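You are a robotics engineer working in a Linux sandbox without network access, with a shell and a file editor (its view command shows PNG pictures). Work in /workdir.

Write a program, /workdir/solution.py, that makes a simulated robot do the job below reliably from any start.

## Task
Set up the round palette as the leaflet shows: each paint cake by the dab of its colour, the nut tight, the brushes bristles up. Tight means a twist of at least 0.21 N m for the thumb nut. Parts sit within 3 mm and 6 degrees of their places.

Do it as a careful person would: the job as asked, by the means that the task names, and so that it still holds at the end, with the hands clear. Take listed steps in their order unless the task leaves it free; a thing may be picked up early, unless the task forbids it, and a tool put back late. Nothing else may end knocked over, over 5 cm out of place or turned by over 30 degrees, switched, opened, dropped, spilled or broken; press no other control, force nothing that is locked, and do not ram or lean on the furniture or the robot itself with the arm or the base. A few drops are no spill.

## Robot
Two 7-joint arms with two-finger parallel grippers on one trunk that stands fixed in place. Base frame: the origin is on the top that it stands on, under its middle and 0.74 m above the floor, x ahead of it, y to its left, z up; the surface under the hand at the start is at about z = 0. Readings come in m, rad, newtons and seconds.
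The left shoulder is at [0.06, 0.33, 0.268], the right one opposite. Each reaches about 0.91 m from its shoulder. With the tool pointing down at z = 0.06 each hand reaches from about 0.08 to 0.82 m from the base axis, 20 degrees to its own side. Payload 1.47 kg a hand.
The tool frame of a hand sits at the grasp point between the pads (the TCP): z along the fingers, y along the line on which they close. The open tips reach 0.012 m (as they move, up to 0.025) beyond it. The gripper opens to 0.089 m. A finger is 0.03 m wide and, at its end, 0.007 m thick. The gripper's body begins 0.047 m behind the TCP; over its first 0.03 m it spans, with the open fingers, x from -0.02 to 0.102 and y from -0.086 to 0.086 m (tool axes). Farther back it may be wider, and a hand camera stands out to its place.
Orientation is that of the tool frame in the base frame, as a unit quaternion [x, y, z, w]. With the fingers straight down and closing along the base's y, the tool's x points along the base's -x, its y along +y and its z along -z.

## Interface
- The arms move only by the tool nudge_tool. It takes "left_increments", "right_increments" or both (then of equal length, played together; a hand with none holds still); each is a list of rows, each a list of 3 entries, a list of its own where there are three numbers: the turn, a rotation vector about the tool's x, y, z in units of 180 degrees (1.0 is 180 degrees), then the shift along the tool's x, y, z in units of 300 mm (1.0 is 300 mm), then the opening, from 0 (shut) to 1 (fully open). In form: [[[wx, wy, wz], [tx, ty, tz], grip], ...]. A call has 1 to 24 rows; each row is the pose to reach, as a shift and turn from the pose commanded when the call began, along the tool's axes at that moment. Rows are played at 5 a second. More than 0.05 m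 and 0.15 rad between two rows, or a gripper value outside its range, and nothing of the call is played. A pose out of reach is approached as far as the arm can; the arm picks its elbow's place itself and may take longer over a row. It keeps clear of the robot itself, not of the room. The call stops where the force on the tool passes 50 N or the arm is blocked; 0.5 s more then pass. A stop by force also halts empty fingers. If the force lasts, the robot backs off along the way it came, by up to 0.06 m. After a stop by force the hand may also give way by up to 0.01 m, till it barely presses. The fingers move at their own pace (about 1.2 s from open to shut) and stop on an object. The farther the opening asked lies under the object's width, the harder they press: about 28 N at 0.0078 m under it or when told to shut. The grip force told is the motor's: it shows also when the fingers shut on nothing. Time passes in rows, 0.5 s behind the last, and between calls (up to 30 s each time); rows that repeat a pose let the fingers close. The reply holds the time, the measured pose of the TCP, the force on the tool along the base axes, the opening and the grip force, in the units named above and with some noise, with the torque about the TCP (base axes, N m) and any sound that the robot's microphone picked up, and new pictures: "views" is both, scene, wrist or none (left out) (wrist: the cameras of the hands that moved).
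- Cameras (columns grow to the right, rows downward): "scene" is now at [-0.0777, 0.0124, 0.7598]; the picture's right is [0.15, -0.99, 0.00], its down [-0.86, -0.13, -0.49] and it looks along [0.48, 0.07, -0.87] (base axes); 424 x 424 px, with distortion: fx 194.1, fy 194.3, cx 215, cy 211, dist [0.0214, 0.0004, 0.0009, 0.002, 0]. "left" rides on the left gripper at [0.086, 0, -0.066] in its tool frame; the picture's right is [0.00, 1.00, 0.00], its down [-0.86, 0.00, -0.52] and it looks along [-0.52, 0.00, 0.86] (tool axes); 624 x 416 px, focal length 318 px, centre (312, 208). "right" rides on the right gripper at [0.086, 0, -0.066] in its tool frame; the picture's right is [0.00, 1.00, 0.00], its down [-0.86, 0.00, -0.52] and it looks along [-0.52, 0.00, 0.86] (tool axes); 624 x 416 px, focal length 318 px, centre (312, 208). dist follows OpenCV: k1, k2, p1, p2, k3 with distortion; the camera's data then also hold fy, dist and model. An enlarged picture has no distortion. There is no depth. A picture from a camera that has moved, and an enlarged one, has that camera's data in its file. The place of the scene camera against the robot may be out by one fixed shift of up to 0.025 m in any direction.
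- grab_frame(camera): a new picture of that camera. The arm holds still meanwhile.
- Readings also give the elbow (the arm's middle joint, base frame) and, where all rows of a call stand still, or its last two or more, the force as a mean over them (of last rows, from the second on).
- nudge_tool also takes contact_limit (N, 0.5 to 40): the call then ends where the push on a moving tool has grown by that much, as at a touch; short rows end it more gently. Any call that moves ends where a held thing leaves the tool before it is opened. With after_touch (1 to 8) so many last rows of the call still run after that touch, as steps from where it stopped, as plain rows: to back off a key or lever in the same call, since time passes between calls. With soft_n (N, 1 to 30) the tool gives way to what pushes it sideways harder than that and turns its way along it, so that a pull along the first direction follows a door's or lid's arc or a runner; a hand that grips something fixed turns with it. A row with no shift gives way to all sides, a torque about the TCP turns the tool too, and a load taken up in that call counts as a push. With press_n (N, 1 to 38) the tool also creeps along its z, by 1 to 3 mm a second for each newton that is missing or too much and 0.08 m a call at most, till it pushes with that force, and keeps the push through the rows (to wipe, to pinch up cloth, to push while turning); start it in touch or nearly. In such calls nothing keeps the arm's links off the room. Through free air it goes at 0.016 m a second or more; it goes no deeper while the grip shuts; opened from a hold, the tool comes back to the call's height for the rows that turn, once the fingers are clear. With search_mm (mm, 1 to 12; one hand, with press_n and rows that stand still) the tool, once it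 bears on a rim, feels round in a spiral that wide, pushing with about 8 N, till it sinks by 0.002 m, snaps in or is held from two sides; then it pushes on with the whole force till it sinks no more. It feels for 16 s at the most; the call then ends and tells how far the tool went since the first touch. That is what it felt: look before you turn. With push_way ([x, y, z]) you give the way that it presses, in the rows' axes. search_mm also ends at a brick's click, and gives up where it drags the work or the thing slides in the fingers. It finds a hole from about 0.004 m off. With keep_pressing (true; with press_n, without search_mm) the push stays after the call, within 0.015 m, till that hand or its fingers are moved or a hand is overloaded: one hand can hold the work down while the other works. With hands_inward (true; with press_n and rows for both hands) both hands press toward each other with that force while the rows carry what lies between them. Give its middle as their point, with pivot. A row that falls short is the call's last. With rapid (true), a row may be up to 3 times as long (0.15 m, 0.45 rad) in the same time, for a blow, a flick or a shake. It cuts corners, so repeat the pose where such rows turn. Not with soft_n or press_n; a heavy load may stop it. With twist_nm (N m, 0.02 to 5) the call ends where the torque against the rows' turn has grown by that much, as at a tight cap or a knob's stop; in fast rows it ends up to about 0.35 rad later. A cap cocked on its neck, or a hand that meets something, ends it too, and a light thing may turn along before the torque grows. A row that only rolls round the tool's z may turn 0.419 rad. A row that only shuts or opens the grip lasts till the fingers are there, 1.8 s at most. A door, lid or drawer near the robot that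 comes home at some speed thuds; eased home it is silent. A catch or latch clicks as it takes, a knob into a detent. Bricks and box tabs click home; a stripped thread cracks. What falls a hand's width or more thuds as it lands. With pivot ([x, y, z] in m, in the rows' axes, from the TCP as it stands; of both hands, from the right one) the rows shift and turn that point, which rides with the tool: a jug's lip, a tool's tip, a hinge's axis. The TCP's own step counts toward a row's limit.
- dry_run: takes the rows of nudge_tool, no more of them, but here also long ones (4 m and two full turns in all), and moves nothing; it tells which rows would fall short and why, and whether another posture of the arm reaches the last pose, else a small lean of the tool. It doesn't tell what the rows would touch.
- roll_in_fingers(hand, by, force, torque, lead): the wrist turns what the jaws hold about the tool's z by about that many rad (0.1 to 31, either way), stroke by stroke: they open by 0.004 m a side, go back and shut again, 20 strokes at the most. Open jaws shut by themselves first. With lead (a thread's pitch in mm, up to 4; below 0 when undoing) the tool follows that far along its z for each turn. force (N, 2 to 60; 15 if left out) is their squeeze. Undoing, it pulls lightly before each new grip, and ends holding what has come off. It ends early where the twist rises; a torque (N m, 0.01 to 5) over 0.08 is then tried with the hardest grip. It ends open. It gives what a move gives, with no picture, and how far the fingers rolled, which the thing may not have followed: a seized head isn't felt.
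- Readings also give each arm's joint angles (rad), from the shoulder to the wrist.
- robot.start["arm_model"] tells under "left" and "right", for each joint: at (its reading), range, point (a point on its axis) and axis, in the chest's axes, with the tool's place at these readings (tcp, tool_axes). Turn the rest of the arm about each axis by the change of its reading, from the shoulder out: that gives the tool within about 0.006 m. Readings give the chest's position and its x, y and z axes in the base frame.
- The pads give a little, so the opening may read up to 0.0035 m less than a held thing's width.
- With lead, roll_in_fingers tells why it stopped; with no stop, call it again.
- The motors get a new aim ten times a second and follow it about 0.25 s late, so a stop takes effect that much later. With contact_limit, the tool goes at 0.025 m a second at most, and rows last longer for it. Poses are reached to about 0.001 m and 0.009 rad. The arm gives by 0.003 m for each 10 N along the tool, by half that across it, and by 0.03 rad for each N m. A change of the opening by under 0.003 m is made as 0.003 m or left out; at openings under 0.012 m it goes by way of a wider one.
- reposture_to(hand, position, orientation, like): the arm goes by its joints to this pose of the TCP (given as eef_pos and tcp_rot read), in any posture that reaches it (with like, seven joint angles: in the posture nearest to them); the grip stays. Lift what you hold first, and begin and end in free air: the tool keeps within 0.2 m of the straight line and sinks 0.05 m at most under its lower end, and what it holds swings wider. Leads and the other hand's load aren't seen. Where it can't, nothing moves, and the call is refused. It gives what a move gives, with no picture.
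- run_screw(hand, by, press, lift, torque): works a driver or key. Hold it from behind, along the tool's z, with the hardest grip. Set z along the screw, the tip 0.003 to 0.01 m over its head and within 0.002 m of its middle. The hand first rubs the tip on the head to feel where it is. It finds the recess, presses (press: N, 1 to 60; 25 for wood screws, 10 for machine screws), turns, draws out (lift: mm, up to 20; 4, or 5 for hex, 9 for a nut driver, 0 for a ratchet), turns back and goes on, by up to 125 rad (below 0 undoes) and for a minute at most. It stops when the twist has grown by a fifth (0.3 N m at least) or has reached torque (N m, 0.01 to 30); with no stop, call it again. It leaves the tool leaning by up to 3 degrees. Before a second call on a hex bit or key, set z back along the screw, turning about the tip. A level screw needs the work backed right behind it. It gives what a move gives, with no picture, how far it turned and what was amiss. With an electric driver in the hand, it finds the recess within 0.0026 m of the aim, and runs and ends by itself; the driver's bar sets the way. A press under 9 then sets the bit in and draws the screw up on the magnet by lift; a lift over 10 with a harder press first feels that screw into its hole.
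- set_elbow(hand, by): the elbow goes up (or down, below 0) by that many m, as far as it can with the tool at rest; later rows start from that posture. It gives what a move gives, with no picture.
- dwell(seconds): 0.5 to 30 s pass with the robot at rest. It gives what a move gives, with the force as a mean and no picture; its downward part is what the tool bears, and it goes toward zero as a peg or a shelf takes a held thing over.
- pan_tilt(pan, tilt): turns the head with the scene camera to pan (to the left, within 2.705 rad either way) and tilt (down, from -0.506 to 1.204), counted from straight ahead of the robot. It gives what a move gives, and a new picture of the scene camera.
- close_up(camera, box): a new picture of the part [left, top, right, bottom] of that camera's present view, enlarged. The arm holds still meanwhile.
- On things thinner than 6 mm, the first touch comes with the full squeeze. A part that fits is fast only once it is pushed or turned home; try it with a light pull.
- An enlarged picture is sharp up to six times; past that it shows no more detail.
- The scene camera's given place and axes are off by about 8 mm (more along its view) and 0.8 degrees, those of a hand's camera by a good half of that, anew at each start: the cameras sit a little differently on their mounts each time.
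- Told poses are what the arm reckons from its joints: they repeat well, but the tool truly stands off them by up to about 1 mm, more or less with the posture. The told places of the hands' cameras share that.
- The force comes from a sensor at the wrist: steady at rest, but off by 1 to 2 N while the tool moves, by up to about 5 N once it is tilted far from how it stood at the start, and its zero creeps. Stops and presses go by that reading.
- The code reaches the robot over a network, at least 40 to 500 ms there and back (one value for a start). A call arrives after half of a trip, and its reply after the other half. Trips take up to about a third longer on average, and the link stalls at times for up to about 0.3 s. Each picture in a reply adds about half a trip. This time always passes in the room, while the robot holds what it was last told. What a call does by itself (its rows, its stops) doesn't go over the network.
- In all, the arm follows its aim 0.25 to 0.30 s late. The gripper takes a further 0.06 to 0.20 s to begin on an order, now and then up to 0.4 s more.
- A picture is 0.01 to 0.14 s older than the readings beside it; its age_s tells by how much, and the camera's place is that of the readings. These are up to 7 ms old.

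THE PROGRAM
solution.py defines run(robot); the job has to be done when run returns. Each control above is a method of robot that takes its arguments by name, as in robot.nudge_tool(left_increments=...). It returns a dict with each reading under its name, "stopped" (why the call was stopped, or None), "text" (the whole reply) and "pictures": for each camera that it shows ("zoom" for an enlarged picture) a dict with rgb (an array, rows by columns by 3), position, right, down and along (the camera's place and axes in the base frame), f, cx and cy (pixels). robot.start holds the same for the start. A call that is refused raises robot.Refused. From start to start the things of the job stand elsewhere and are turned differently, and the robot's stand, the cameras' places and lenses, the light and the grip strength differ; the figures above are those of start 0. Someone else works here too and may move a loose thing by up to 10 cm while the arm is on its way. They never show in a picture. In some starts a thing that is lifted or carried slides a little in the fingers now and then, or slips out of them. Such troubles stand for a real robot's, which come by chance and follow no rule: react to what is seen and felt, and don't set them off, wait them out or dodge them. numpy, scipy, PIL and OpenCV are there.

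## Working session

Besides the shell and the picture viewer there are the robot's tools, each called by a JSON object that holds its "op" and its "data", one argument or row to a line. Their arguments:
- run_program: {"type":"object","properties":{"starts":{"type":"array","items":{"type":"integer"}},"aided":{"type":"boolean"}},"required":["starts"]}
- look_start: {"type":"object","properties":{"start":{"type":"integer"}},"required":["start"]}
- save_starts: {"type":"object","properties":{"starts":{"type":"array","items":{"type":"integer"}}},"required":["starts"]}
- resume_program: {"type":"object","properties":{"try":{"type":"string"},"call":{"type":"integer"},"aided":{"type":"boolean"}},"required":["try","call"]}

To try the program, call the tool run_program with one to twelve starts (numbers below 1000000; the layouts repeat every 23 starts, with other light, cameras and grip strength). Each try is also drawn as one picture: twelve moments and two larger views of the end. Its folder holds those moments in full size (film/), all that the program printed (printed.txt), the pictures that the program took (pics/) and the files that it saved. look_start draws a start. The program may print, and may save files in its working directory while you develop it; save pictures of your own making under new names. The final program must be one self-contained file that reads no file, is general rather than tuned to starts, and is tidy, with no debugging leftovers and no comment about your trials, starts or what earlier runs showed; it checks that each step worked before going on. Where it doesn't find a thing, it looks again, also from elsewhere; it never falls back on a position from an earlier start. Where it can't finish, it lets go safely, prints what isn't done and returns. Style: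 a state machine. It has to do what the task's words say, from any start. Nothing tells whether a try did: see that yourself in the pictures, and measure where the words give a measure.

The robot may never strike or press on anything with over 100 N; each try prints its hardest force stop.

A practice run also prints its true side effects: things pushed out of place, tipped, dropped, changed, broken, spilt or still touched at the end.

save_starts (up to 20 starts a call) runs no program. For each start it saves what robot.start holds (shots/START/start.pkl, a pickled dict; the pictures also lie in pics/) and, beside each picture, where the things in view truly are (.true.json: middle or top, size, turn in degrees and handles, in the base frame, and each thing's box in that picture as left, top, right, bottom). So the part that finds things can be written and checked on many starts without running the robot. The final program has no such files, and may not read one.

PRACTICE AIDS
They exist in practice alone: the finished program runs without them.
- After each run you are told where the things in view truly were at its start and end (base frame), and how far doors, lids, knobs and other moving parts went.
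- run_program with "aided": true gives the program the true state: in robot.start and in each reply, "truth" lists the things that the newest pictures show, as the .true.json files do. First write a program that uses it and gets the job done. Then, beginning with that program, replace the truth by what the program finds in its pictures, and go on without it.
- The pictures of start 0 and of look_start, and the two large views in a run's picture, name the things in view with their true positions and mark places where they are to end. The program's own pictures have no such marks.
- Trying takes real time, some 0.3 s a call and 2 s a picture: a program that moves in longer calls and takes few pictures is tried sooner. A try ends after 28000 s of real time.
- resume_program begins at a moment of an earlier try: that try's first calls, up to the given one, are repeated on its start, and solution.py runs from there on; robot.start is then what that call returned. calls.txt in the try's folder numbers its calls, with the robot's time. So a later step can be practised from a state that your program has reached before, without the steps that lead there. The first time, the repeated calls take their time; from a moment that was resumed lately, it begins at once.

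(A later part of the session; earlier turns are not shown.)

```bash
cd /workdir; cat src/p4_view.py src/p5_fit.py
```

```text
# ---------------------------------------------------------------------------------------------
# Pictures
# ---------------------------------------------------------------------------------------------

LOOKING_DOWN = 0.5435       # pitch of the tool at which its camera looks straight down
MAT_COLOUR = np.array([112.0, 130.0, 152.0])
PLAN_CELL = 0.0015


def shadowed(eye, points, balls):
    """Whether a ball lies between the eye and each of the points."""
    ways = points - eye
    lengths = norm(ways)[..., None]
    offsets = balls[:, :3] - eye
    along = ways @ offsets.T / lengths
    near = np.clip(along, 0, lengths)
    return (norm(offsets) ** 2 - near * (2 * along - near) < balls[:, 3] ** 2).any(-1)


def hidden_by(solids, eye, points):
    """Whether a solid lies between the eye and each of the points."""
    ways = unit(eye - points)
    reach = norm(eye - points)
    gone = np.full(len(points), 0.002)
    hidden = np.zeros(len(points), bool)
    solids = [solid for solid in solids
              if shadowed(eye, points, np.array([[*solid.pose[:3, 3], solid.reach]])).any()]
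    for _ in range(14):
        gap = nearest(solids, points + ways * gone[:, None], 0.1)
        hidden |= (gap < 0.0002) & (gone < reach)
        gone += np.maximum(gap, 0.002)
    return hidden


def tint_of(colours):
    """Log ratios of red and of blue to green; they do not depend on the brightness."""
    logs = np.log(np.maximum(colours, 8))
    return logs[..., ::2] - logs[..., 1:2]


def mat_tint(rgb):
    """The tint of the mat in a picture that shows much of it: the commonest bluish one."""
    colours = cv2.blur(rgb, (5, 5))[::4, ::4].reshape(-1, 3).astype(float)
    tints = tint_of(colours[colours[:, 1] > 80])
    blueness = tints[:, 1] - tints[:, 0]
    tint = np.median(tints[blueness >= np.median(blueness)], 0)
    for _ in range(3):
        gaps = norm(tints - tint)
        tint = np.median(tints[gaps <= max(0.08, gaps.min())], 0)
    return tint


class View:
    """A picture of a hand's camera, balanced so that the mat has its usual colour."""

    def __init__(self, arm, picture, body):
        axes = np.c_[picture["right"], picture["down"], picture["along"]]
        self.told = frame(picture["position"], Rotation.from_matrix(axes).as_rotvec())
        arm.mount_shifts.append((inverse(arm.pose @ CAMERA_MOUNT) @ self.told)[:3, 3])
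        self.arm, self.tool = arm, self.told @ inverse(CAMERA_MOUNT @ frame(np.mean(arm.mount_shifts, 0)))
        fingers = carried(self.tool, finger_balls(arm.opening)) + [0, 0, 0, 0.0015]
        self.blockers = np.vstack([fingers, body])
        self.focal, self.centre = picture["f"], np.array([picture["cx"], picture["cy"]]) - 0.5
        rgb = np.ascontiguousarray(picture["rgb"])
        self.size = np.array(rgb.shape[1::-1])
        if arm.mat_tint is None:
            arm.mat_tint = mat_tint(rgb)
        smooth = cv2.blur(rgb.astype(np.float32), (3, 3))
        mat = (norm(tint_of(smooth) - arm.mat_tint) < 0.08) & (smooth[..., 1] > 60)
        green = np.median(smooth[mat, 1]) if mat.mean() > 0.03 else MAT_COLOUR[1]
        gain = MAT_COLOUR / (green * np.exp(np.insert(arm.mat_tint, 1, 0)))
        self.image = (rgb * gain).astype(np.float32)

    @property
    def pose(self):
        return self.told @ self.arm.camera_error

    @property
    def eye(self):
        return self.pose[:3, 3]

    @property
    def middle(self):
        """The point of the table in the picture's middle."""
        return self.on_level(self.centre, 0)

    def between_fingers(self):
        """The same view for what lies between the pads, which nothing hides."""
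        view = copy(self)
        view.blockers = np.zeros((0, 4))
        return view

    def pixels(self, points):
        pose = self.pose
        local = (points - pose[:3, 3]) @ pose[:3, :3]
        return local[..., :2] / np.maximum(local[..., 2:], 1e-3) * self.focal + self.centre

    def on_level(self, pixels, level):
        """The points at that height which the pixels show."""
        flat = (np.asarray(pixels, float) - self.centre) / self.focal
        rays = np.concatenate([flat, np.ones_like(flat[..., :1])], -1) @ self.pose[:3, :3].T
        return self.eye + rays * (level - self.eye[2]) / np.minimum(rays[..., 2:], -1e-3)

    def scale(self, points):
        """Pixels to the metre at the points."""
        return self.focal / norm(points - self.eye)

    def frames(self, pixels):
        return ((pixels > 3) & (pixels < self.size - 4)).all(-1)

    def shows(self, points, solids=()):
        """Whether the points lie in the picture, with no solid and none of the robot before them."""
        shown = self.frames(self.pixels(points))
        shown[shown] = ~shadowed(self.eye, points[shown], self.blockers)
        if len(solids) and shown.any():
            shown[shown] = ~hidden_by(solids, self.eye, points[shown])
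        return shown

    def sample(self, pixels):
        """The colours at pixels (..., 2)."""
        grid = pixels.reshape(-1, pixels.shape[-2], 2).astype(np.float32)
        colours = cv2.remap(self.image, grid, None, cv2.INTER_LINEAR, borderMode=cv2.BORDER_REPLICATE)
        return colours.reshape(pixels.shape[:-1] + self.image.shape[2:])

    def colours(self, points):
        return self.sample(self.pixels(points))

    def plan(self, centre, reach, level, cell=PLAN_CELL):
        """The picture as a map of the plane at that height: (its points, their colours)."""
        steps = np.arange(-reach, reach, cell)
        points = np.stack(np.meshgrid(centre[0] + steps, centre[1] + steps, [level]), -1)[:, :, 0]
        pose = self.pose
        lens = np.array([[self.focal, 0, self.centre[0]], [0, self.focal, self.centre[1]], [0, 0, 1]])
        warp = lens @ pose[:3, :3].T @ np.c_[[cell, 0, 0], [0, cell, 0], points[0, 0] - pose[:3, 3]]
        return points, cv2.warpPerspective(self.image, warp, points.shape[:2],
                                           flags=cv2.INTER_LINEAR | cv2.WARP_INVERSE_MAP)


# ---------------------------------------------------------------------------------------------
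# Fitting outlines to pictures
#
# An outline is an array (n, 4, 3): for each sample of an edge its point, its tangent and the
# normals of the two faces that meet there.
# ---------------------------------------------------------------------------------------------

EDGE_CONTRAST = 6.0
ON_A_LEVEL = (0.01, 0.01, 0.00005, 0.0005, 0.0005, 0.2)      # slack of a thing that stands flat
UNTURNED = (0.01, 0.01, 0.00005, 0.0005, 0.0005, 0.0005)
ROUGHLY_FLAT = (0.01, 0.01, 0.01, 0.02, 0.02, 0.2)
IN_A_HOLE = (0.01, 0.01, 0.00005, 0.02, 0.02, 0.2)
ANY_WAY = (0.005, 0.005, 0.005, 0.15, 0.15, 0.15)
CAMERA_SLACK = np.array([0.004, 0.004, 0.004, 0.01, 0.01, 0.01])


def edge_samples(points, tangents, face, other_face):
    return np.stack(np.broadcast_arrays(points, unit(tangents), face, other_face), 1)


def oval_edge(half_axes, count, centre, face=None, wall=False):
    """A round edge: on a face, on a wall, or where the two meet."""
    outward = heading(round_trip(count) + np.pi / count)
    scale = np.append(np.broadcast_to(half_axes, 2), 0)
    return edge_samples(centre + outward * scale, np.cross(UP, outward) * scale,
                        outward if face is None else face, outward if wall else face)


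def square_edge(half_side, count, level, face, wall=False):
    outward = np.repeat(heading(round_trip(4)), count, 0)
    along = np.cross(UP, outward)
    shares = np.tile(np.linspace(-1, 1, count + 2)[1:-1], 4)[:, None]
    return edge_samples((outward + along * shares) * half_side + level * UP, along,
                        face, outward if wall else face)


def flank_edges(radius, levels, eye):
    """The two lines where a cylinder's wall turns away from the eye."""
    spread = np.arccos(min(radius / norm(eye[:2]), 1))
    outward = heading(np.arctan2(eye[1], eye[0]) + np.repeat([-spread, spread], len(levels)))
    points = outward * radius + np.outer(np.tile(levels, 2), UP)
    return edge_samples(points, UP, unit(eye - points), unit(eye - points))


def rounded_edges(kind, eye):
    """Where the rounded rims of a cylinder turn away from the eye."""
    outward = np.tile(heading(round_trip(48)), (2, 1))
    face = np.outer(np.repeat([1, -1], 48), UP)
    cores = outward * (kind.radius - kind.rounding) + face * (kind.height / 2 - kind.rounding)
    sight = unit(eye - cores)
    on_wall, on_face = (np.sum(sight * normal, 1, keepdims=True) for normal in (outward, face))
    points = cores + kind.rounding * unit(np.abs(on_face) * outward + np.abs(on_wall) * face)
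    return edge_samples(points, np.cross(UP, outward), sight, sight)[(on_wall * on_face)[:, 0] < 0]


def brush_end(eye):
    """The stretch of the handle's blunt end that stands out against the background."""
    foot = -BRUSH.height / 2 * UP
    near = unit(eye * [1, 1, 0]) * np.sign(eye[2] - foot[2])
    rim = oval_edge(BRUSH_END_RADIUS, 16, foot, unit(eye - foot))
    return rim[rim[:, 0] @ near > 0.5 * BRUSH_END_RADIUS]


def far_mouth(eye):
    """The stretch of the sleeve's far mouth that shows through its bore."""
    near = np.copysign(SLEEVE.height / 2, eye[2])
    mouth = oval_edge(SLEEVE_BORE, 24, -near * UP, unit(eye))
    passing = mouth[:, 0] + (eye - mouth[:, 0]) * 2 * near / (eye[2] + near)
    return mouth[norm(passing[:, :2]) < SLEEVE_BORE - 0.001]


def placed(pose, outline):
    result = outline @ pose[:3, :3].T
    result[:, 0] += pose[:3, 3]
    return result


def face_outline(kind, side=1):
    """The edges of a part's upper (1) or lower (-1) face."""
    face, level = side * UP, side * kind.height / 2 + (side < 0) * kind.boss
    if kind.square:
        holes = [oval_edge(PLATE_HOLE_RADIUS, 8, hole + level * UP, face) for hole in PLATE_HOLES]
        return np.concatenate([square_edge(kind.radius, 10, level, face, wall=True),
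                               square_edge(PLATE_SQUARE_HALF, 2, level, face), *holes])
    radius, count = (NUT_MEAN_RADIUS, 100) if kind is NUT else (kind.radius, 36)
    rim = oval_edge(radius, count, level * UP, face, wall=True)
    return np.concatenate([rim, oval_edge(SLEEVE_BORE, 24, level * UP, face)]) if kind is SLEEVE else rim


def part_outline(kind, eye):
    """All edges of a part that an eye at that place in its frame may see."""
    foot = -kind.height / 2
    if kind is BRUSH:
        bands = [oval_edge(kind.radius, 16, (foot + level) * UP, wall=True)
                 for level in (BRUSH_HANDLE, BRUSH_FERRULE)]
        return np.concatenate([flank_edges(kind.radius, foot + np.linspace(BRUSH_TAPER, BRUSH_HANDLE + 0.008, 24), eye),
                               brush_end(eye), *bands])
    faces = [rounded_edges(kind, eye)] if kind.rounding else [face_outline(kind, 1), face_outline(kind, -1)]
    if kind.boss and eye[2] < 0.2 * norm(eye):
        faces += [oval_edge(NUT_BOSS_RADIUS, 20, foot * UP, -UP, wall=True), oval_edge(NUT_BORE, 16, foot * UP, -UP)]
    if kind is SLEEVE:
        faces.append(far_mouth(eye))
    if not kind.square and norm(eye[:2]) > 0.25 * abs(eye[2]):
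        faces.append(flank_edges(kind.radius, np.arange(foot + kind.boss + 0.003, -foot - 0.002, 0.003), eye))
    return np.concatenate(faces)


def dish_rim(eye=None):
    return oval_edge(DISH_RADIUS - 0.0005, 72, (DISH_FLOOR - 0.001) * UP, UP)


def dish_outline(eye=None):
    dab = oval_edge(DAB_HALF_AXES, 16, np.array([DAB_RING, 0, DAB_LEVEL]), UP)
    return np.concatenate([dish_rim(), *[placed(turn, dab) for turn in yawed(round_trip(len(DAB_ORDER)))]])


@dataclass
class Trace:
    """The edges that one view shows near an outline."""
    view: View
    points: np.ndarray      # the outline's samples that the view can show, in the thing's frame
    pixels: np.ndarray      # the nearest edge to each
    normals: np.ndarray
    sharp: np.ndarray       # whether there is an edge at all
    share: float            # of the samples that face the camera, those that it can show

    def misfit(self, pose):
        return np.sum((self.view.pixels(apply(pose, self.points)) - self.pixels) * self.normals, 1)


def trace(view, outline_for, pose, reach, solids):
    """Looks across each sample of the outline for the strongest edge within reach (m)."""
    outline = outline_for(apply(inverse(pose), view.eye[None])[0])
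    points, tangents, *faces = placed(pose, outline).transpose(1, 0, 2)
    facing = np.max([np.sum(face * unit(view.eye - points), 1) for face in faces], 0) > 0.1
    shown = facing & view.shows(points, solids)
    if not shown.any():
        return None
    points, pixels = points[shown], view.pixels(points[shown])
    along = unit(view.pixels(points + 1e-4 * tangents[shown]) - pixels)
    normals = along[:, ::-1] * [1, -1]
    span = max(reach * view.scale(points).mean(), 2)
    offsets = np.arange(-np.ceil(span) - 1.5, np.ceil(span) + 2, 0.5)
    strips = (pixels[:, None, None] + offsets[:, None, None] * normals[:, None, None]
              + np.array([-1, 0, 1])[:, None] * along[:, None, None])
    profiles = view.sample(strips.reshape(len(points), -1, 2)).reshape(len(points), -1, 3, 3).mean(2)
    slopes, offsets = norm(profiles[:, 4:] - profiles[:, :-4]) / 2, offsets[2:-2]
    before, here, after = slopes[:, :-2], slopes[:, 1:-1], slopes[:, 2:]
    peaks = np.where((here >= before) & (here >= after), here, 0)
    best = (np.sqrt(peaks) * np.exp(-0.5 * (offsets[1:-1] / span) ** 2)).argmax(1)
    rows = np.arange(len(points)), best
    fine = 0.25 * (after - before)[rows] / np.maximum((2 * here - before - after)[rows], 1e-3)
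    found = pixels + (offsets[1:-1][best] + np.clip(fine, -0.25, 0.25))[:, None] * normals
    return Trace(view, outline[shown, 0], found, normals, peaks[rows] > EDGE_CONTRAST,
                 shown.sum() / facing.sum())


@dataclass
class Fit:
    pose: np.ndarray
    support: float      # share of the shown samples that lie on an edge
    shown: float        # share of the outline that the best view shows

    def merit(self, kind):
        return min(self.support + kind.mirror, 1) * self.shown ** 0.3


def fit(views, outline_for, guess, slack, reach, solids=(), axes=np.eye(4), calibrate=False):
    """Moves a pose until its outline lies on the edges in the views.

    slack tells how far the guess may be out, in shift and turn along the given axes. With
    calibrate, the error of the camera on its mount is fitted too.
    """
    pivot = frame(guess[:3, 3], turn_of(axes))
    arm, slack = views[0].arm, np.array(slack)
    state = np.zeros(6)
    if calibrate:
        state = np.r_[state, np.r_[arm.camera_error[:3, 3], turn_of(arm.camera_error)] / CAMERA_SLACK]

    def pose_at(state):
        if calibrate:
            arm.camera_error = frame(*(state[6:] * CAMERA_SLACK).reshape(2, 3))
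        return pivot @ frame(*(state[:6] * slack).reshape(2, 3)) @ inverse(pivot) @ guess

    def residuals(state):
        pose = pose_at(state)
        misfits = np.concatenate([each.misfit(pose)[each.sharp] for each in traces])
        return np.r_[2 * misfits / np.sqrt(1 + (misfits / tolerance) ** 2), state]

    for shrink in (1, 0.5, 0.25, 0):
        traces = [each for view in views if (each := trace(view, outline_for, pose_at(state), reach * shrink, solids))]
        if not traces:
            return Fit(guess, 0.0, 0.0)
        tolerance = 0.8 + 0.5 * reach * shrink * views[0].scale(guess[:3, 3])
        state = least_squares(residuals, state, max_nfev=6).x
    pose = pose_at(state)
    near = [each.sharp & (np.abs(each.misfit(pose)) < 0.9 + 0.0002 * each.view.scale(pose[:3, 3])) for each in traces]
    return Fit(pose, np.concatenate(near).mean(), max(each.share for each in traces))


def edge_field(colours):
    """Direction of the edges in a map, as cosine and sine of twice their angle."""
    smooth = cv2.GaussianBlur(colours, (0, 0), 0.8)
    across, down = (cv2.Sobel(smooth, -1, *order) / 8 for order in ((1, 0), (0, 1)))
    strength = (across ** 2 + down ** 2).sum(-1) + EDGE_CONTRAST ** 2
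    return (across ** 2 - down ** 2).sum(-1) / strength, (2 * across * down).sum(-1) / strength


def matches(view, outline, poses, centre, reach, cell=PLAN_CELL, least=0.45):
    """Where a flat outline, in one of the poses about the origin, shows near centre; best first."""
    level = placed(poses[0], outline)[0, 0, 2]
    margin = norm(apply(poses, outline[:, 0])[..., :2]).max()
    points, colours = view.plan(centre, reach + margin, level, cell)
    field = edge_field(colours)
    half = int(margin / cell) + 2
    scores = []
    for pose in poses:
        samples = placed(pose, outline)
        columns, rows = np.rint(samples[:, 0, :2] / cell).astype(int).T + half
        doubled = 2 * np.arctan2(samples[:, 1, 1], samples[:, 1, 0])
        kernels = np.zeros((2, 2 * half + 1, 2 * half + 1), np.float32)
        np.add.at(kernels, (slice(None), rows, columns), -np.array([np.cos(doubled), np.sin(doubled)]) / len(outline))
        scores.append(sum(cv2.filter2D(part, -1, kernel) for part, kernel in zip(field, kernels)))
    best, turn = np.max(scores, 0), np.argmax(scores, 0)
    peaks = np.argwhere((best > least) & (best == ndimage.maximum_filter(best, half)))
    peaks = sorted((tuple(peak) for peak in peaks), key=lambda peak: -best[peak])
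    return [moved(poses[turn[peak]], points[peak] * [1, 1, 0]) for peak in peaks
            if norm(points[peak][:2] - centre[:2]) < reach and view.shows(points[peak][None])[0]]
```

```bash
cd /workdir; cat src/p6a_find.py src/p6b_seek.py
```

```text
# ---------------------------------------------------------------------------------------------
# Finding the kit
# ---------------------------------------------------------------------------------------------

LACQUER_REDNESS = 0.72


def colour_gap(colours, name, shading=0.35):
    """How unlike the named colour these are; light and shade count less than tint."""
    logs = np.log(np.maximum(colours, 0) + 20) - np.log(np.add(COLOURS[name], 20))
    shade = logs.mean(-1, keepdims=True)
    return np.hypot(norm(logs - shade), shading * shade[..., 0])


def looks_of(colour):
    return colour, *SHEENS.get(colour, ())


def find_dish(view):
    """The dish's pose, with its x axis toward the first dab, if the view shows it."""
    turns = np.radians(np.arange(360))
    slots = np.arange(360)[:, None] + np.arange(len(DAB_ORDER)) * 360 // len(DAB_ORDER)
    sizes = np.array([np.diag([size, size, 1, 1]) for size in (1, 0.97, 1.03, 0.94, 1.06)])
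    for match in matches(view, dish_rim(), sizes, view.middle, view.eye[2], 0.003, 0.35)[:4]:
        ring = apply(match, heading(turns) * DAB_RING + DAB_LEVEL * UP)
        colours, shown = view.colours(ring), view.shows(ring)
        likeness = np.array([shown * (colour_gap(colours, "white") - colour_gap(colours, name))
                             for name in DAB_ORDER]).T
        scores = ndimage.uniform_filter1d(likeness[slots % 360, np.arange(len(DAB_ORDER))].mean(1), 9, mode="wrap")
        if scores.max() > 0.1:
            guess = frame(match[:3, 3] + (view.eye - match[:3, 3]) * (1 - 1 / match[0, 0]), turns[scores.argmax()] * UP)
            found = fit([view], dish_outline, guess, ROUGHLY_FLAT, 0.006)
            if found.support > 0.6 and found.shown > 0.35:
                return levelled(found.pose, 0)
    return None


@dataclass(eq=False)
class Sighting:
    pose: np.ndarray
    colour: str
    merit: float


def outline_of(kind):
    return lambda eye: part_outline(kind, eye)


def resting(kind, level=0.0):
    """The poses, about the origin, in which a part stands upright on that level."""
    turns = np.radians(np.arange(0, 90, 9)) if kind.square else np.zeros(1)
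    return moved(yawed(turns), (level + kind.height / 2) * UP)


def lying(level, bearing):
    """The pose, about the origin, of a part that lies with its axis on that level."""
    return moved(yawed(bearing) @ frame(turn=(0, np.pi / 2, 0)), level * UP)


def redness(colours):
    return tint_of(colours)[..., 0]


def shows_ferrule(view, pose, solids):
    """Whether the lacquer of a brush at pose ends where it should, as far as the view tells."""
    spots = apply(pose, np.outer(BRUSH_HANDLE - BRUSH.height / 2 + np.array([0.004, 0.006, 0.008]), UP))
    spots += unit(np.cross(pose[:3, 2], np.cross(view.eye - spots, pose[:3, 2]))) * BRUSH.radius
    return not (view.shows(spots, solids) & (redness(view.colours(spots)) > LACQUER_REDNESS)).all()


def colour_of(view, kind, pose, solids=()):
    """The name of the colour that a part of this kind shows at pose, and how far off it is."""
    spots, normals = skin_of(kind)
    face_up = abs(pose[2, 2]) > 0.7 and kind is not BRUSH
    chosen = norm(spots[:, :2]) < 0.55 * kind.radius if face_up else normals[:, 2] == 0
    spots, normals = apply(pose, spots[chosen]), unit(normals[chosen]) @ pose[:3, :3].T
    facing = np.sum(normals * unit(view.eye - spots), 1)
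    spots = spots[(facing > 0.6 * facing.max()) & view.shows(spots, solids)]
    if len(spots) < 3 or kind is BRUSH and not shows_ferrule(view, pose, solids):
        return None, np.inf
    colour = np.median(view.colours(spots), 0)
    gaps = {name: min(colour_gap(colour, look) for look in looks_of(name))
            for name in (*kind.colours, "mat", *(["white"] if kind is CAKE else []))}
    name = min(gaps, key=gaps.get)
    return (name, gaps[name]) if name in kind.colours else (None, np.inf)


def inspect(view, kind, guess):
    """The part of this kind that the view shows at about that pose, if there is one."""
    found = fit([view], outline_of(kind), guess, ON_A_LEVEL, 0.003)
    colour, gap = colour_of(view, kind, found.pose)
    merit = found.merit(kind) - 0.6 * gap
    return Sighting(found.pose, colour, merit) if merit > 0.6 and found.shown > 0.55 else None


def streaks(points, mask, least):
    """The patches of a map that are that long at least: (middle, bearing, length, width)."""
    contours = cv2.findContours(mask.astype(np.uint8), cv2.RETR_EXTERNAL, cv2.CHAIN_APPROX_NONE)[0]
    cell = points[0, 1, 0] - points[0, 0, 0]
    for contour in contours:
        middle, sides, angle = cv2.minAreaRect(contour)
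        if max(sides) * cell >= least:
            yield (points[0, 0] * [1, 1, 0] + np.append(middle, 0) * cell,
                   np.radians(angle + 90 * (sides[1] > sides[0])), max(sides) * cell, min(sides) * cell)


def brush_guesses(view, centre, reach):
    """Poses in which a brush may lie on a rest: streaks of red with wood beside them."""
    points, colours = view.plan(centre, reach + BRUSH.height, BRUSH_ON_REST)
    red = redness(cv2.blur(colours, (3, 3))) > LACQUER_REDNESS
    for middle, bearing, length, width in streaks(points, red, 0.06):
        for way in (bearing, bearing + np.pi) if width < 0.02 and length < 0.125 else ():
            pose = moved(lying(BRUSH_ON_REST, way),
                         middle + heading(way) * (length / 2 + BRUSH.height / 2 - BRUSH_HANDLE))
            beside = apply(pose, np.array([(0, side, along) for side in (-0.012, 0.012) for along in (-0.01, 0, 0.01)]))
            wooden = tint_of(view.colours(beside)) @ [1, -1] > 0.2
            if wooden.sum() >= 2 and norm(pose[:2, 3] - centre[:2]) < reach:
                yield pose


def overlap(kind, pose, other):
    """Whether two poses are too near each other to be those of two parts."""
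    return solid_of(kind, other).distance(pose[:3, 3]) < (0.016 if kind is BRUSH else kind.radius / 2)


def distinct(kind, found):
    """The surest sighting of each part, the surest first."""
    kept = []
    for sighting in sorted(filter(None, found), key=lambda sighting: -sighting.merit):
        if not any(overlap(kind, sighting.pose, other.pose) for other in kept):
            kept.append(sighting)
    return kept


def sightings(view, kind, centre, reach):
    """The parts of this kind that stand within reach of centre, the surest first."""
    if kind is BRUSH:
        guesses = brush_guesses(view, centre, reach)
    else:
        guesses = matches(view, face_outline(kind), resting(kind), centre, reach)
        guesses = [guess for guess in guesses if colour_of(view, kind, guess)[1] < 0.5]
    return distinct(kind, [inspect(view, kind, guess) for guess in guesses])


def chart_mat(views, centre):
    """A map of the table: (its points, where it was seen, where the mat lies bare)."""
    seen = bare = False
    for view in views:
        points, colours = view.plan(centre, 0.85, 0, 0.005)
        shown = view.shows(points)
        seen = seen | shown
        bare = bare | shown & (norm(tint_of(colours) - tint_of(MAT_COLOUR)) < 0.08) & (colours[..., 1] > 60)
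    patches = ndimage.label(ndimage.binary_opening(bare))[0]
    return points, seen, patches == 1 + np.bincount(patches.ravel())[1:].argmax()


def backdrop(points, bare, dish):
    """Solids for the leaflet behind the dish, the wall and the corners of the table before it."""
    xs, ys = points[0, :, 0], points[:, 0, 1]
    limit = dish[0, 3] + 0.34
    depths = np.where(bare & (xs < limit), xs, dish[0, 3] + DISH_RADIUS).max(1)
    runs = ndimage.label((depths < limit - 0.03) & (np.abs(ys - dish[1, 3]) < 0.4))[0]
    if not runs.any():
        raise Setback("the leaflet is not to be seen")
    along = runs == 1 + np.bincount(runs)[1:].argmax()
    middle = ys[along].mean()
    slope, front = stats.siegelslopes(depths[along], ys[along] - middle)
    foot = moved(yawed(-np.arctan(slope)), (front, middle, 0))
    length = LEAFLET_HEIGHT / np.cos(LEAFLET_LEAN)
    half_width = max(LEAFLET_WIDTH, np.ptp(ys[along])) / 2 + 0.005
    return [Solid(foot @ frame(turn=(0, LEAFLET_LEAN, 0)) @ frame((0.08, 0, length / 2)), (0.08, half_width), length / 2),
            Solid(frame((front + LEAFLET_DEPTH + 0.5, middle, 0)), (0.5, 2), 1.5),
            *[Solid(frame((front + 0.25, middle + side, 0)), (0.2, 0.52), LEAFLET_HEIGHT) for side in (-1, 1)]]


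def clutter(points, seen, bare, known):
    """Solids for whatever else lies on the mat."""
    hull = cv2.convexHull(np.argwhere(bare)[:, ::-1].astype(np.int32))
    table = cv2.fillConvexPoly(np.zeros(bare.shape, np.uint8), hull, 1)
    unexplained = ndimage.binary_erosion(table, iterations=4) & seen & ~bare
    unexplained[unexplained] = nearest(known, points[unexplained] + 0.004 * UP) > 0.008
    unexplained = ndimage.binary_opening(unexplained, np.ones((5, 5)))
    return [Solid(moved(yawed(bearing), middle), (length / 2, width / 2), CLUTTER_HEIGHT)
            for middle, bearing, length, width in streaks(points, unexplained, 0.08)]


def rest_under(brush):
    """The piece of a rest that carries a brush in that pose."""
    middle = brush[:3, 3] + brush[:3, 2] * (np.mean(REST_SPAN) - BRUSH.height / 2)
    pose = moved(yawed(bearing_of(brush)), middle * [1, 1, 0])
    return Solid(pose, (np.ptp(REST_SPAN) / 2, REST_HALF_WIDTH), REST_TOP)

# ---------------------------------------------------------------------------------------------
# Finding a part that may lie any way up
# ---------------------------------------------------------------------------------------------

HINT_LEVEL, HINT_CELL = 0.015, 0.003


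def redraw(view, colour, known, alike):
    """The view with 1 where it shows that colour and -1 where it does not.

    It has 0 where a known solid may be in the way, or where the colour is that of an alike one.
    Steel may mirror the dish, so for steel white counts as 0 too.
    """
    smooth = cv2.blur(view.image, (3, 3))

    def gap(names, shading):
        return np.min([colour_gap(smooth, name, shading) for name in names], 0)

    def free_of(solids):
        pixels = np.stack(np.meshgrid(*(np.arange(1.5, size, 4) for size in view.size)), -1)
        return cv2.resize(view.shows(view.on_level(pixels, 0), solids).astype(np.float32), view.size)

    looks = set(looks_of(colour)) - {"bore"}
    coloured = (gap(looks, 0.3) < 0.33) & (gap(looks, 0.05) < gap(("mat", "white"), 0.05))
    mirrored = (colour == "steel") & (gap(["white"], 0.3) < 0.1)
    redrawn = copy(view)
    redrawn.image = cv2.GaussianBlur(np.where(coloured, free_of(alike), -free_of(known) * ~mirrored), (0, 0), 1.2)
    return redrawn


def patches(redrawn, kind):
    """The middles of the patches in a redrawn view that may be a part of this kind, best first."""
    points, values = redrawn.plan(redrawn.middle, 1.3 * redrawn.eye[2], HINT_LEVEL, HINT_CELL)
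    size = 0.6 * max(kind.radius, 0.012) / HINT_CELL
    near, around = (ndimage.gaussian_filter(np.maximum(values, 0), spread) for spread in (size, 3 * size))
    contrast = near - 1.3 * around
    peaks = (contrast > 0.12) & (contrast == ndimage.maximum_filter(contrast, int(4 * size)))
    return points[peaks][np.argsort(-contrast[peaks])]


def coverage(redrawn_views, kind, poses):
    """For each pose: the area of right less that of wrong colour that a part covers, and their sum.

    The areas are told in mean silhouettes. A pose that sinks into the table is marked down.
    """
    spots, normals = skin_of(kind)
    shares = normals * 2 / norm(normals).sum() / len(redrawn_views)
    spots, shares = apply(poses, spots), shares @ np.swapaxes(poses[:, :3, :3], 1, 2)
    values = np.hstack([np.abs(np.sum(shares * unit(view.eye - spots), -1)) * view.colours(spots)
                        for view in redrawn_views])
    sunk = np.maximum(-spots[..., 2].min(1) - 0.001, 0)
    return values.sum(1) - 100 * sunk, np.abs(values).sum(1)


def covering_poses(redrawn_views, kind, hint):
    """The poses in which a part best covers the patch that the first view shows at hint."""
    chance = np.random.default_rng(0)
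    spots, first = skin_of(kind)[0], redrawn_views[0]
    middle = frame(np.mean(kind.span) * UP)
    anchors = [first.on_level(first.pixels(hint), level) for level in 0.11 * chance.random(3000) ** 2]
    poses = (frame(anchors, Rotation.random(len(anchors), chance).as_rotvec())
             @ frame(-chance.choice(spots, len(anchors))))
    poses = poses[np.argsort(-coverage(redrawn_views, kind, poses)[0])[:24]]
    lever = np.ptp(spots, axis=0).max() / 2
    for spread in np.geomspace(0.006, 0.0007, 14):
        shifts, turns = chance.normal(0, spread, (2, 24, 3)) * (np.arange(24) > 0)[:, None]
        trials = poses[:, None] @ middle @ frame(shifts, turns / lever) @ inverse(middle)
        scores = coverage(redrawn_views, kind, trials.reshape(-1, 4, 4))[0].reshape(len(poses), -1)
        poses = trials[np.arange(len(poses)), scores.argmax(1)]
    return poses[np.argsort(-scores.max(1))]


def locate(views, redrawn_views, part, hint, solids):
    """The likeliest sighting of a part at the patch that the first of the views shows at hint."""
    kind = part.kind
    middle = frame(np.mean(kind.span) * UP)
    guesses = covering_poses(redrawn_views, kind, hint)[:16:2]
    if not kind.reversible:
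        guesses = np.concatenate([guesses, guesses @ middle @ OVERTURNED @ inverse(middle)])
    fits = [fit(views, outline_of(kind), guess, ANY_WAY, 0.003, solids) for guess in guesses]
    poses = np.array([each.pose for each in fits])
    balance, area = coverage(redrawn_views, kind, poses)
    merits = np.array([each.merit(kind) for each in fits]) * np.clip(1.8 * balance / (area + 0.25), 0, 1)
    # The plain top of a nut fits its underside as well, so the underside is given the edge.
    best = np.argmax(merits - 0.1 * (kind is NUT) * poses[:, 2, 2])
    return Sighting(poses[best], part.colour, merits[best])
```

```bash
cd /workdir; cat src/p7_eyes.py src/p8_grip.py
```

```text
# ---------------------------------------------------------------------------------------------
# Looking
# ---------------------------------------------------------------------------------------------

IN_HAND = (0.004, 0.0007, 0.004, 0.01, 0.12, 0.02)      # slack between the pads, in tool axes
IN_HAND_UNTURNED = (0.004, 0.0007, 0.004, 0.01, 0.003, 0.02)
SLIDES = [frame((x, 0, z), (0, turn, 0)) for turn in (0, 0.2, -0.2)
          for x in (0, 0.006, -0.006) for z in (0, 0.006, -0.004)]
CALIBRATION_VIEWS = ((0.42, LOOKING_DOWN), (0.24, LOOKING_DOWN), (0.22, 0.15), (0.26, 0.9), (0.22, -0.15))


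class Eyes:
    """Takes the hand cameras to where they see what is asked for, and keeps the room up to date."""

    def __init__(self, link, room):
        self.link, self.room = link, room

    def snap(self, arm):
        picture = self.link.call("grab_frame", camera=arm.side)["pictures"][arm.side]
        body = [arm.column, arm.shape(arm.joints[None])[1][0], self.room.other(arm).balls(), MAST]
        return View(arm, picture, np.vstack(body))

    def look_at(self, arm, target, distance, pitch=LOOKING_DOWN, earlier=(), sides=()):
        """A view of target from about that distance and pitch, unlike the earlier views.

        If sides are given, the camera should stand in one of these directions from the target.
        """
        self.room.make_way_for(arm)
        yaws, pitches, scales = (grid.ravel() for grid in np.meshgrid(
            round_trip(10), np.array([-0.45, -0.15, 0.15, LOOKING_DOWN, 0.9]), np.array([1, 1.35])))
        poses = yawed(yaws) @ FINGERS_DOWN @ frame(turn=np.outer(pitches, [0, 1, 0]))
        sights = apply(poses @ CAMERA_MOUNT, np.array([[0, -0.15 * distance, distance]]))[:, 0]
        eyes = (poses @ CAMERA_MOUNT)[:, :3, 3]
        poses = moved(poses, target - eyes - (sights - eyes) * scales[:, None])
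        eyes = (poses @ CAMERA_MOUNT)[:, :3, 3]
        costs = 1.5 * np.abs(pitches - pitch) + 2 * (scales - 1)
        if len(sides):
            costs += 6 * (1 - (unit(eyes - target) @ np.transpose(sides)).max(1))
        for view in earlier:
            costs += 2 * np.maximum(1 - norm(turn_of(inverse(view.tool) @ poses)) / 1.6, 0)
        blockers = np.vstack([arm.column, self.room.other(arm).balls(), MAST]) + [0, 0, 0, 0.015]
        sightlines = target + np.linspace(0.15, 1, 30)[:, None, None] * (eyes - target)
        solids = [solid for solid in self.room.uprights() if solid not in UNSURVEYED]
        costs += 3 * shadowed(target, eyes, blockers) + 3 * (nearest(solids, sightlines).min(0) < 0.008)
        self.room.travel_to_any(arm, poses, costs)
        return self.snap(arm)

    def screens(self, view, without=None):
        """What may hide something from the view, besides the robot."""
        arm = view.arm
        load = [solid_of(arm.load.kind, view.tool @ arm.hold)] if arm.load else []
        return self.room.uprights(without) + self.room.wells() + load

    # -- the table and the dish ---------------------------------------------------------------

    def spot_dish(self, views):
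        """Places the dish where the latest view that shows it has it. Returns whether one does."""
        pose = next((pose for pose in map(find_dish, reversed(views)) if pose is not None), None)
        if pose is not None:
            self.room.place_dish(pose)
        return pose is not None

    def chart(self, views):
        """Charts the mat and the fixtures behind it. Returns the map of the table."""
        room = self.room
        points, seen, bare = chart_mat(views, room.dish[:3, 3] * [1, 0, 0])
        room.fixtures = backdrop(points, bare, room.dish)
        room.mat = cv2.convexHull(points[bare][:, :2].astype(np.float32))
        return points, seen, bare

    def calibrate(self, arm):
        """Fits the camera's error on its mount to views of the dish. Returns the widest of them."""
        room = self.room
        for _ in range(3):
            arm.camera_error, views = np.eye(4), []
            for distance, pitch in CALIBRATION_VIEWS:
                views.append(self.look_at(arm, room.dish[:3, 3] + DISH_FLOOR * UP, distance, pitch, views))
            if self.spot_dish(views):
                found = fit(views, dish_rim, room.dish, UNTURNED, 0.03, calibrate=True)
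                for reach in (0.008, 0.003):
                    found = fit(views, dish_outline, found.pose, ON_A_LEVEL, reach, calibrate=True)
                if found.support > 0.7:
                    room.place_dish(levelled(found.pose, 0))
                    return views[0]
        raise Setback(f"the {arm.side} camera's views of the dish do not agree")

    def sight_dish(self, view):
        """The dish's pose by a view, if that shows it about where it stood."""
        solids = self.screens(view)
        found = fit([view], dish_outline, self.room.dish, ON_A_LEVEL, 0.004, solids)
        dabs = apply(found.pose, SPOKES * DAB_RING + DAB_LEVEL * UP)
        gaps = np.array([colour_gap(colour, name) for colour, name in zip(view.colours(dabs), DAB_ORDER)])
        gaps = gaps[view.shows(dabs, solids)]
        if len(gaps) < 2 or np.median(gaps) > 0.3 or found.support < 0.6:
            return None
        return levelled(found.pose, 0)

    def follow_dish(self, view):
        """Corrects the dish's pose by a view. Returns whether that shows it where it stood."""
        pose = self.sight_dish(view)
        if pose is not None:
            self.room.place_dish(pose)
        return pose is not None

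    def register(self, view):
        """Shifts a view so that it has the dish where the room has. Returns whether it shows it."""
        pose = self.sight_dish(view)
        if pose is not None:
            view.told = moved(view.told, self.room.dish[:3, 3] - pose[:3, 3])
        return pose is not None

    def view_dish(self, arm, pitch=LOOKING_DOWN, earlier=(), sides=()):
        """A view of the dish, by which its pose is corrected; it is sought if it has moved."""
        views = list(earlier)
        for distance in (0.27, 0.42, 0.42):
            view = self.look_at(arm, self.room.dish[:3, 3] + 0.04 * UP, distance, pitch, views, sides)
            if self.follow_dish(view) or self.spot_dish([view]) and self.follow_dish(view):
                return view
            views.append(view)
        raise Setback("the dish is not to be seen")

    def seat_of(self, view, part, slot):
        """The part's pose in the dish's frame if the view shows it in that slot, else None."""
        kind, dish, solids = slot.kind, self.room.dish, self.room.solids(part)
        found = fit([view], outline_of(kind), dish @ slot.pose,
                    IN_A_HOLE if kind is BRUSH else ON_A_LEVEL, 0.003, solids)
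        seat = inverse(dish) @ found.pose
        seated = (found.support + kind.mirror > 0.6 and found.shown > 0.3 and slot.holds(seat)
                  and (kind is SLEEVE or colour_of(view, kind, found.pose, solids)[0] == slot.colour))
        return seat if seated else None

    # -- the load -----------------------------------------------------------------------------

    def measure_hold(self, view, side_view=None):
        """Finds how the load sits in the fingers, from the hand's own view and one from aside."""
        arm, kind, best = view.arm, view.arm.load.kind, None
        views = [view.between_fingers()] + ([side_view] if side_view else [])
        slack = IN_HAND_UNTURNED if kind is BRUSH and not side_view else IN_HAND
        for slide in SLIDES:
            found = fit(views, outline_of(kind), view.tool @ slide @ arm.hold, slack, 0.003, axes=view.tool)
            if best is None or found.support > best.support + 0.06:
                best = found
            if best.support > 0.82:
                break
        if best.support + kind.mirror < 0.6:
            raise Setback(f"the {arm.load} is not to be made out in the fingers")
        arm.hold = inverse(view.tool) @ best.pose

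    def view_from_aside(self, arm):
        """A view of the load's lower end by the other hand, if that can get there."""
        held = arm.pose @ arm.hold
        target = held[:3, 3] - held[:3, 2] * arm.load.kind.height / 2
        try:
            view = self.look_at(self.room.other(arm), target, 0.25, -0.15,
                                sides=np.outer([1, -1], arm.pose[:3, 1]))
        except NoWay:
            view = None
        self.room.make_way_for(arm)
        return view

    # -- the loose parts ----------------------------------------------------------------------

    def recall(self, views, part):
        """What is left of a part's last sighting after these views."""
        if not part.merit:
            return None
        filling = balls_of(part.kind, part.pose)[:, :3]
        clear = [view for view in views if view.shows(filling, self.room.uprights(part)).mean() > 0.9]
        if not clear:
            return Sighting(part.pose, part.colour, min(part.merit, 0.8))
        again = distinct(part.kind, [inspect(view, part.kind, part.pose) for view in clear])
        return next((sighting for sighting in again if sighting.colour == part.colour), None)

    def notice(self, views, reach, centre=None):
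        """Updates the loose parts by what the views show near centre, or near their middles."""
        room = self.room
        for kind in KINDS:
            loose = [part for part in room.loose() if part.kind is kind]
            upset = {part.colour for part in loose if part.upset}
            rests = [part.rest for part in room.parts if part.rest and kind is not BRUSH]
            found = distinct(kind, [
                sighting for view in views if loose
                for sighting in sightings(view, kind, view.middle if centre is None else centre, reach)
                if room.is_on_mat(sighting.pose[:3, 3]) and nearest(rests, sighting.pose[:3, 3]) > 0])
            for colour in dict.fromkeys(part.colour for part in loose):
                alike = [part for part in loose if part.colour == colour]
                recalled = [self.recall(views, part) for part in alike]
                if colour in upset:
                    for part, sighting in zip(alike, recalled):
                        room.note(part, sighting)
                else:
                    pool = [sighting for sighting in found if sighting.colour == colour] + recalled
                    for part, sighting in allotment(alike, distinct(kind, pool)[:len(alike)]):
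                        room.note(part, sighting)

    def seek(self, view, part, tried):
        """Looks closely at the patches of a lost part's colour in a view, until it is found.

        tried lists the places that have been looked at in vain.
        """
        room = self.room
        known, alike = room.uprights(), room.look_alikes(part.colour)
        wide = redraw(view, part.colour, known, alike)
        hints = [hint for hint in patches(wide, part.kind) if room.mat_margin(hint) > -0.02
                 and all(norm(hint - place) > 0.02 for place in tried)][:6]
        guesses = [locate([view], [wide], part, hint, known) for hint in hints]
        for guess in distinct(part.kind, [guess for guess in guesses if guess.merit > 0.45])[:3]:
            hint, close = hints[guesses.index(guess)], []
            tried.append(hint)
            middle = view.on_level(view.pixels(guess.pose[:3, 3]), HINT_LEVEL)
            for _ in range(3):
                close.append(self.look_at(view.arm, middle, 0.2, 0.15, close))
            redrawn = [redraw(each, part.colour, known, alike) for each in close]
            found = locate([view, *close], [wide, *redrawn], part, hint, known)
            if found.merit > 0.65:
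                part.upset = True
                room.note(part, found)
                return


def allotment(parts, found):
    """Pairs each of these like parts with the sighting that is nearest to it, or with None."""
    gaps = [[1.0 if part.pose is None else norm(part.pose[:3, 3] - sighting.pose[:3, 3])
             for sighting in found] for part in parts]
    chosen = dict(zip(*linear_sum_assignment(np.reshape(gaps, (len(parts), len(found))))))
    return [(part, found[chosen[row]] if row in chosen else None) for row, part in enumerate(parts)]



# ---------------------------------------------------------------------------------------------
# Choosing a grip
# ---------------------------------------------------------------------------------------------

FINGER_PLAY, RELEASE_PLAY, SQUEEZE = 0.014, 0.009, 0.010


def hold_for(kind, grip):
    """The pose of a part in the frame of the tool that grips it so."""
    tool = FINGERS_DOWN @ frame(turn=(0, grip.pitch, 0))
    across = np.copysign(grip.depth - FINGER_HALF_WIDTH * np.cos(grip.pitch), grip.pitch)
    level = grip.level - kind.height / 2 + FINGER_HALF_WIDTH * np.sin(abs(grip.pitch))
    return inverse(moved(tool, np.array([across, 0, level]) - fingertip(2 * kind.radius) * tool[:3, 2]))


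def fitting_holds(kind):
    """The holds in which a part can be put into its slot, with their costs; cheapest first."""
    return [(grip.cost, hold_for(kind, grip)) for grip in sorted(kind.grips, key=lambda grip: grip.cost)]


def spare_holds(kind):
    """Holds from all round, with their costs, for a part that has to be turned or freed first."""
    tip, middle = fingertip(2 * kind.radius), np.mean(kind.span)
    levels = np.linspace(-0.06, 0.04, 6) if kind is BRUSH else [middle]
    holds = [(0.01 / depth + 100 * abs(aside) + 20 * abs(level),
              frame((aside, 0, tip - depth), (0, pitch, 0)) @ frame(-level * UP))
             for pitch in round_trip(16 if kind is BRUSH else 32) for level in levels
             for depth in (0.008, 0.004) for aside in ((0,) if kind is BRUSH else (0, 0.009, -0.009))]
    return sorted(holds, key=lambda pair: pair[0])


def spins(kind, either_way_up=False):
    """Turns that leave a part as it is."""
    turns = yawed(round_trip(4 if kind.square else 18))
    return np.concatenate([turns, turns @ OVERTURNED]) if either_way_up and kind.reversible else turns


def lift_for(kind, pose):
    """How far a part at pose has to rise before it may be carried."""
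    balls = balls_of(kind, pose)
    return max(CRUISE - (balls[:, 2] - balls[:, 3]).min(), 0.04)


def pick_ways(room, part, arm, hold):
    """The ways to take a part from where it lies, so that it sits in the fingers at hold."""
    kind, pose = part.kind, part.pose
    if abs(pose[2, 2]) < 0.995 and not kind.square:
        pose = matched(kind, pose, lying(0, bearing_of(pose)))
    tools = pose @ spins(kind, True) @ inverse(hold)
    skew = 0.45 if kind.square or abs(pose[2, 2]) > 0.75 else 0.1
    tools = tools[(np.abs(tools[:, 2, 1]) < skew) & (tools[:, 2, 2] < -0.5)]
    return room.descents(arm, tools, lift_for(kind, pose), 2 * kind.radius + FINGER_PLAY, part)


def place_ways(room, part, slot, arm, hold):
    """The ways to bring a part that sits in the fingers at hold to its slot."""
    tools = room.dish @ slot.pose @ spins(part.kind, True) @ inverse(hold)
    return room.descents(arm, tools[tools[:, 2, 2] < 0], slot.rise, 2 * part.kind.radius + RELEASE_PLAY, part)


def lay_ways(room, part, arm, hold):
    """The ways to lay a part that sits in the fingers at hold on a free spot, upright if it can be."""
    kind, spots = part.kind, room.free_spots(arm, part)
    opening = 2 * kind.radius + RELEASE_PLAY
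    choices = [(0, resting(kind)[::3])] if kind is not BRUSH else []
    choices += [(5, lying(kind.radius, round_trip(6)))] if not kind.square else []
    for cost, poses in choices:
        tools = (poses[:, None] @ spins(kind, True) @ inverse(hold)).reshape(-1, 4, 4)
        fingers = carried(tools, finger_balls(opening))
        falls = np.maximum((fingers[..., 3] - fingers[..., 2]).max(1), 0)
        usable = (np.abs(tools[:, 2, 1]) < 0.1) & (tools[:, 2, 2] < -0.45) & (falls < 0.008)
        if usable.any():
            tools = moved(tools[usable], spots[:, None] + falls[usable, None] * UP).reshape(-1, 4, 4)
            ways = room.descents(arm, tools, CRUISE, opening, part)
            for way in ways:
                way.cost += cost + 300 * falls[usable].min()
            if ways:
                return ways
    return []


def choose_grip(room, part, holds, ways_on, habit):
    """The best (arm, hold, ways to pick) for which ways_on(arm, hold) knows how to go on, or None."""
    best, best_cost = None, np.inf
    for hold_cost, hold in holds:
        for arm in room.arms:
            cost = hold_cost + 0.3 * (arm is not habit)
            picks = pick_ways(room, part, arm, hold) if cost < best_cost else []
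            onward = ways_on(arm, hold) if picks and cost + picks[0].cost < best_cost else []
            if onward and cost + picks[0].cost + onward[0].cost < best_cost:
                best, best_cost = (arm, hold, picks), cost + picks[0].cost + onward[0].cost
    return best
```

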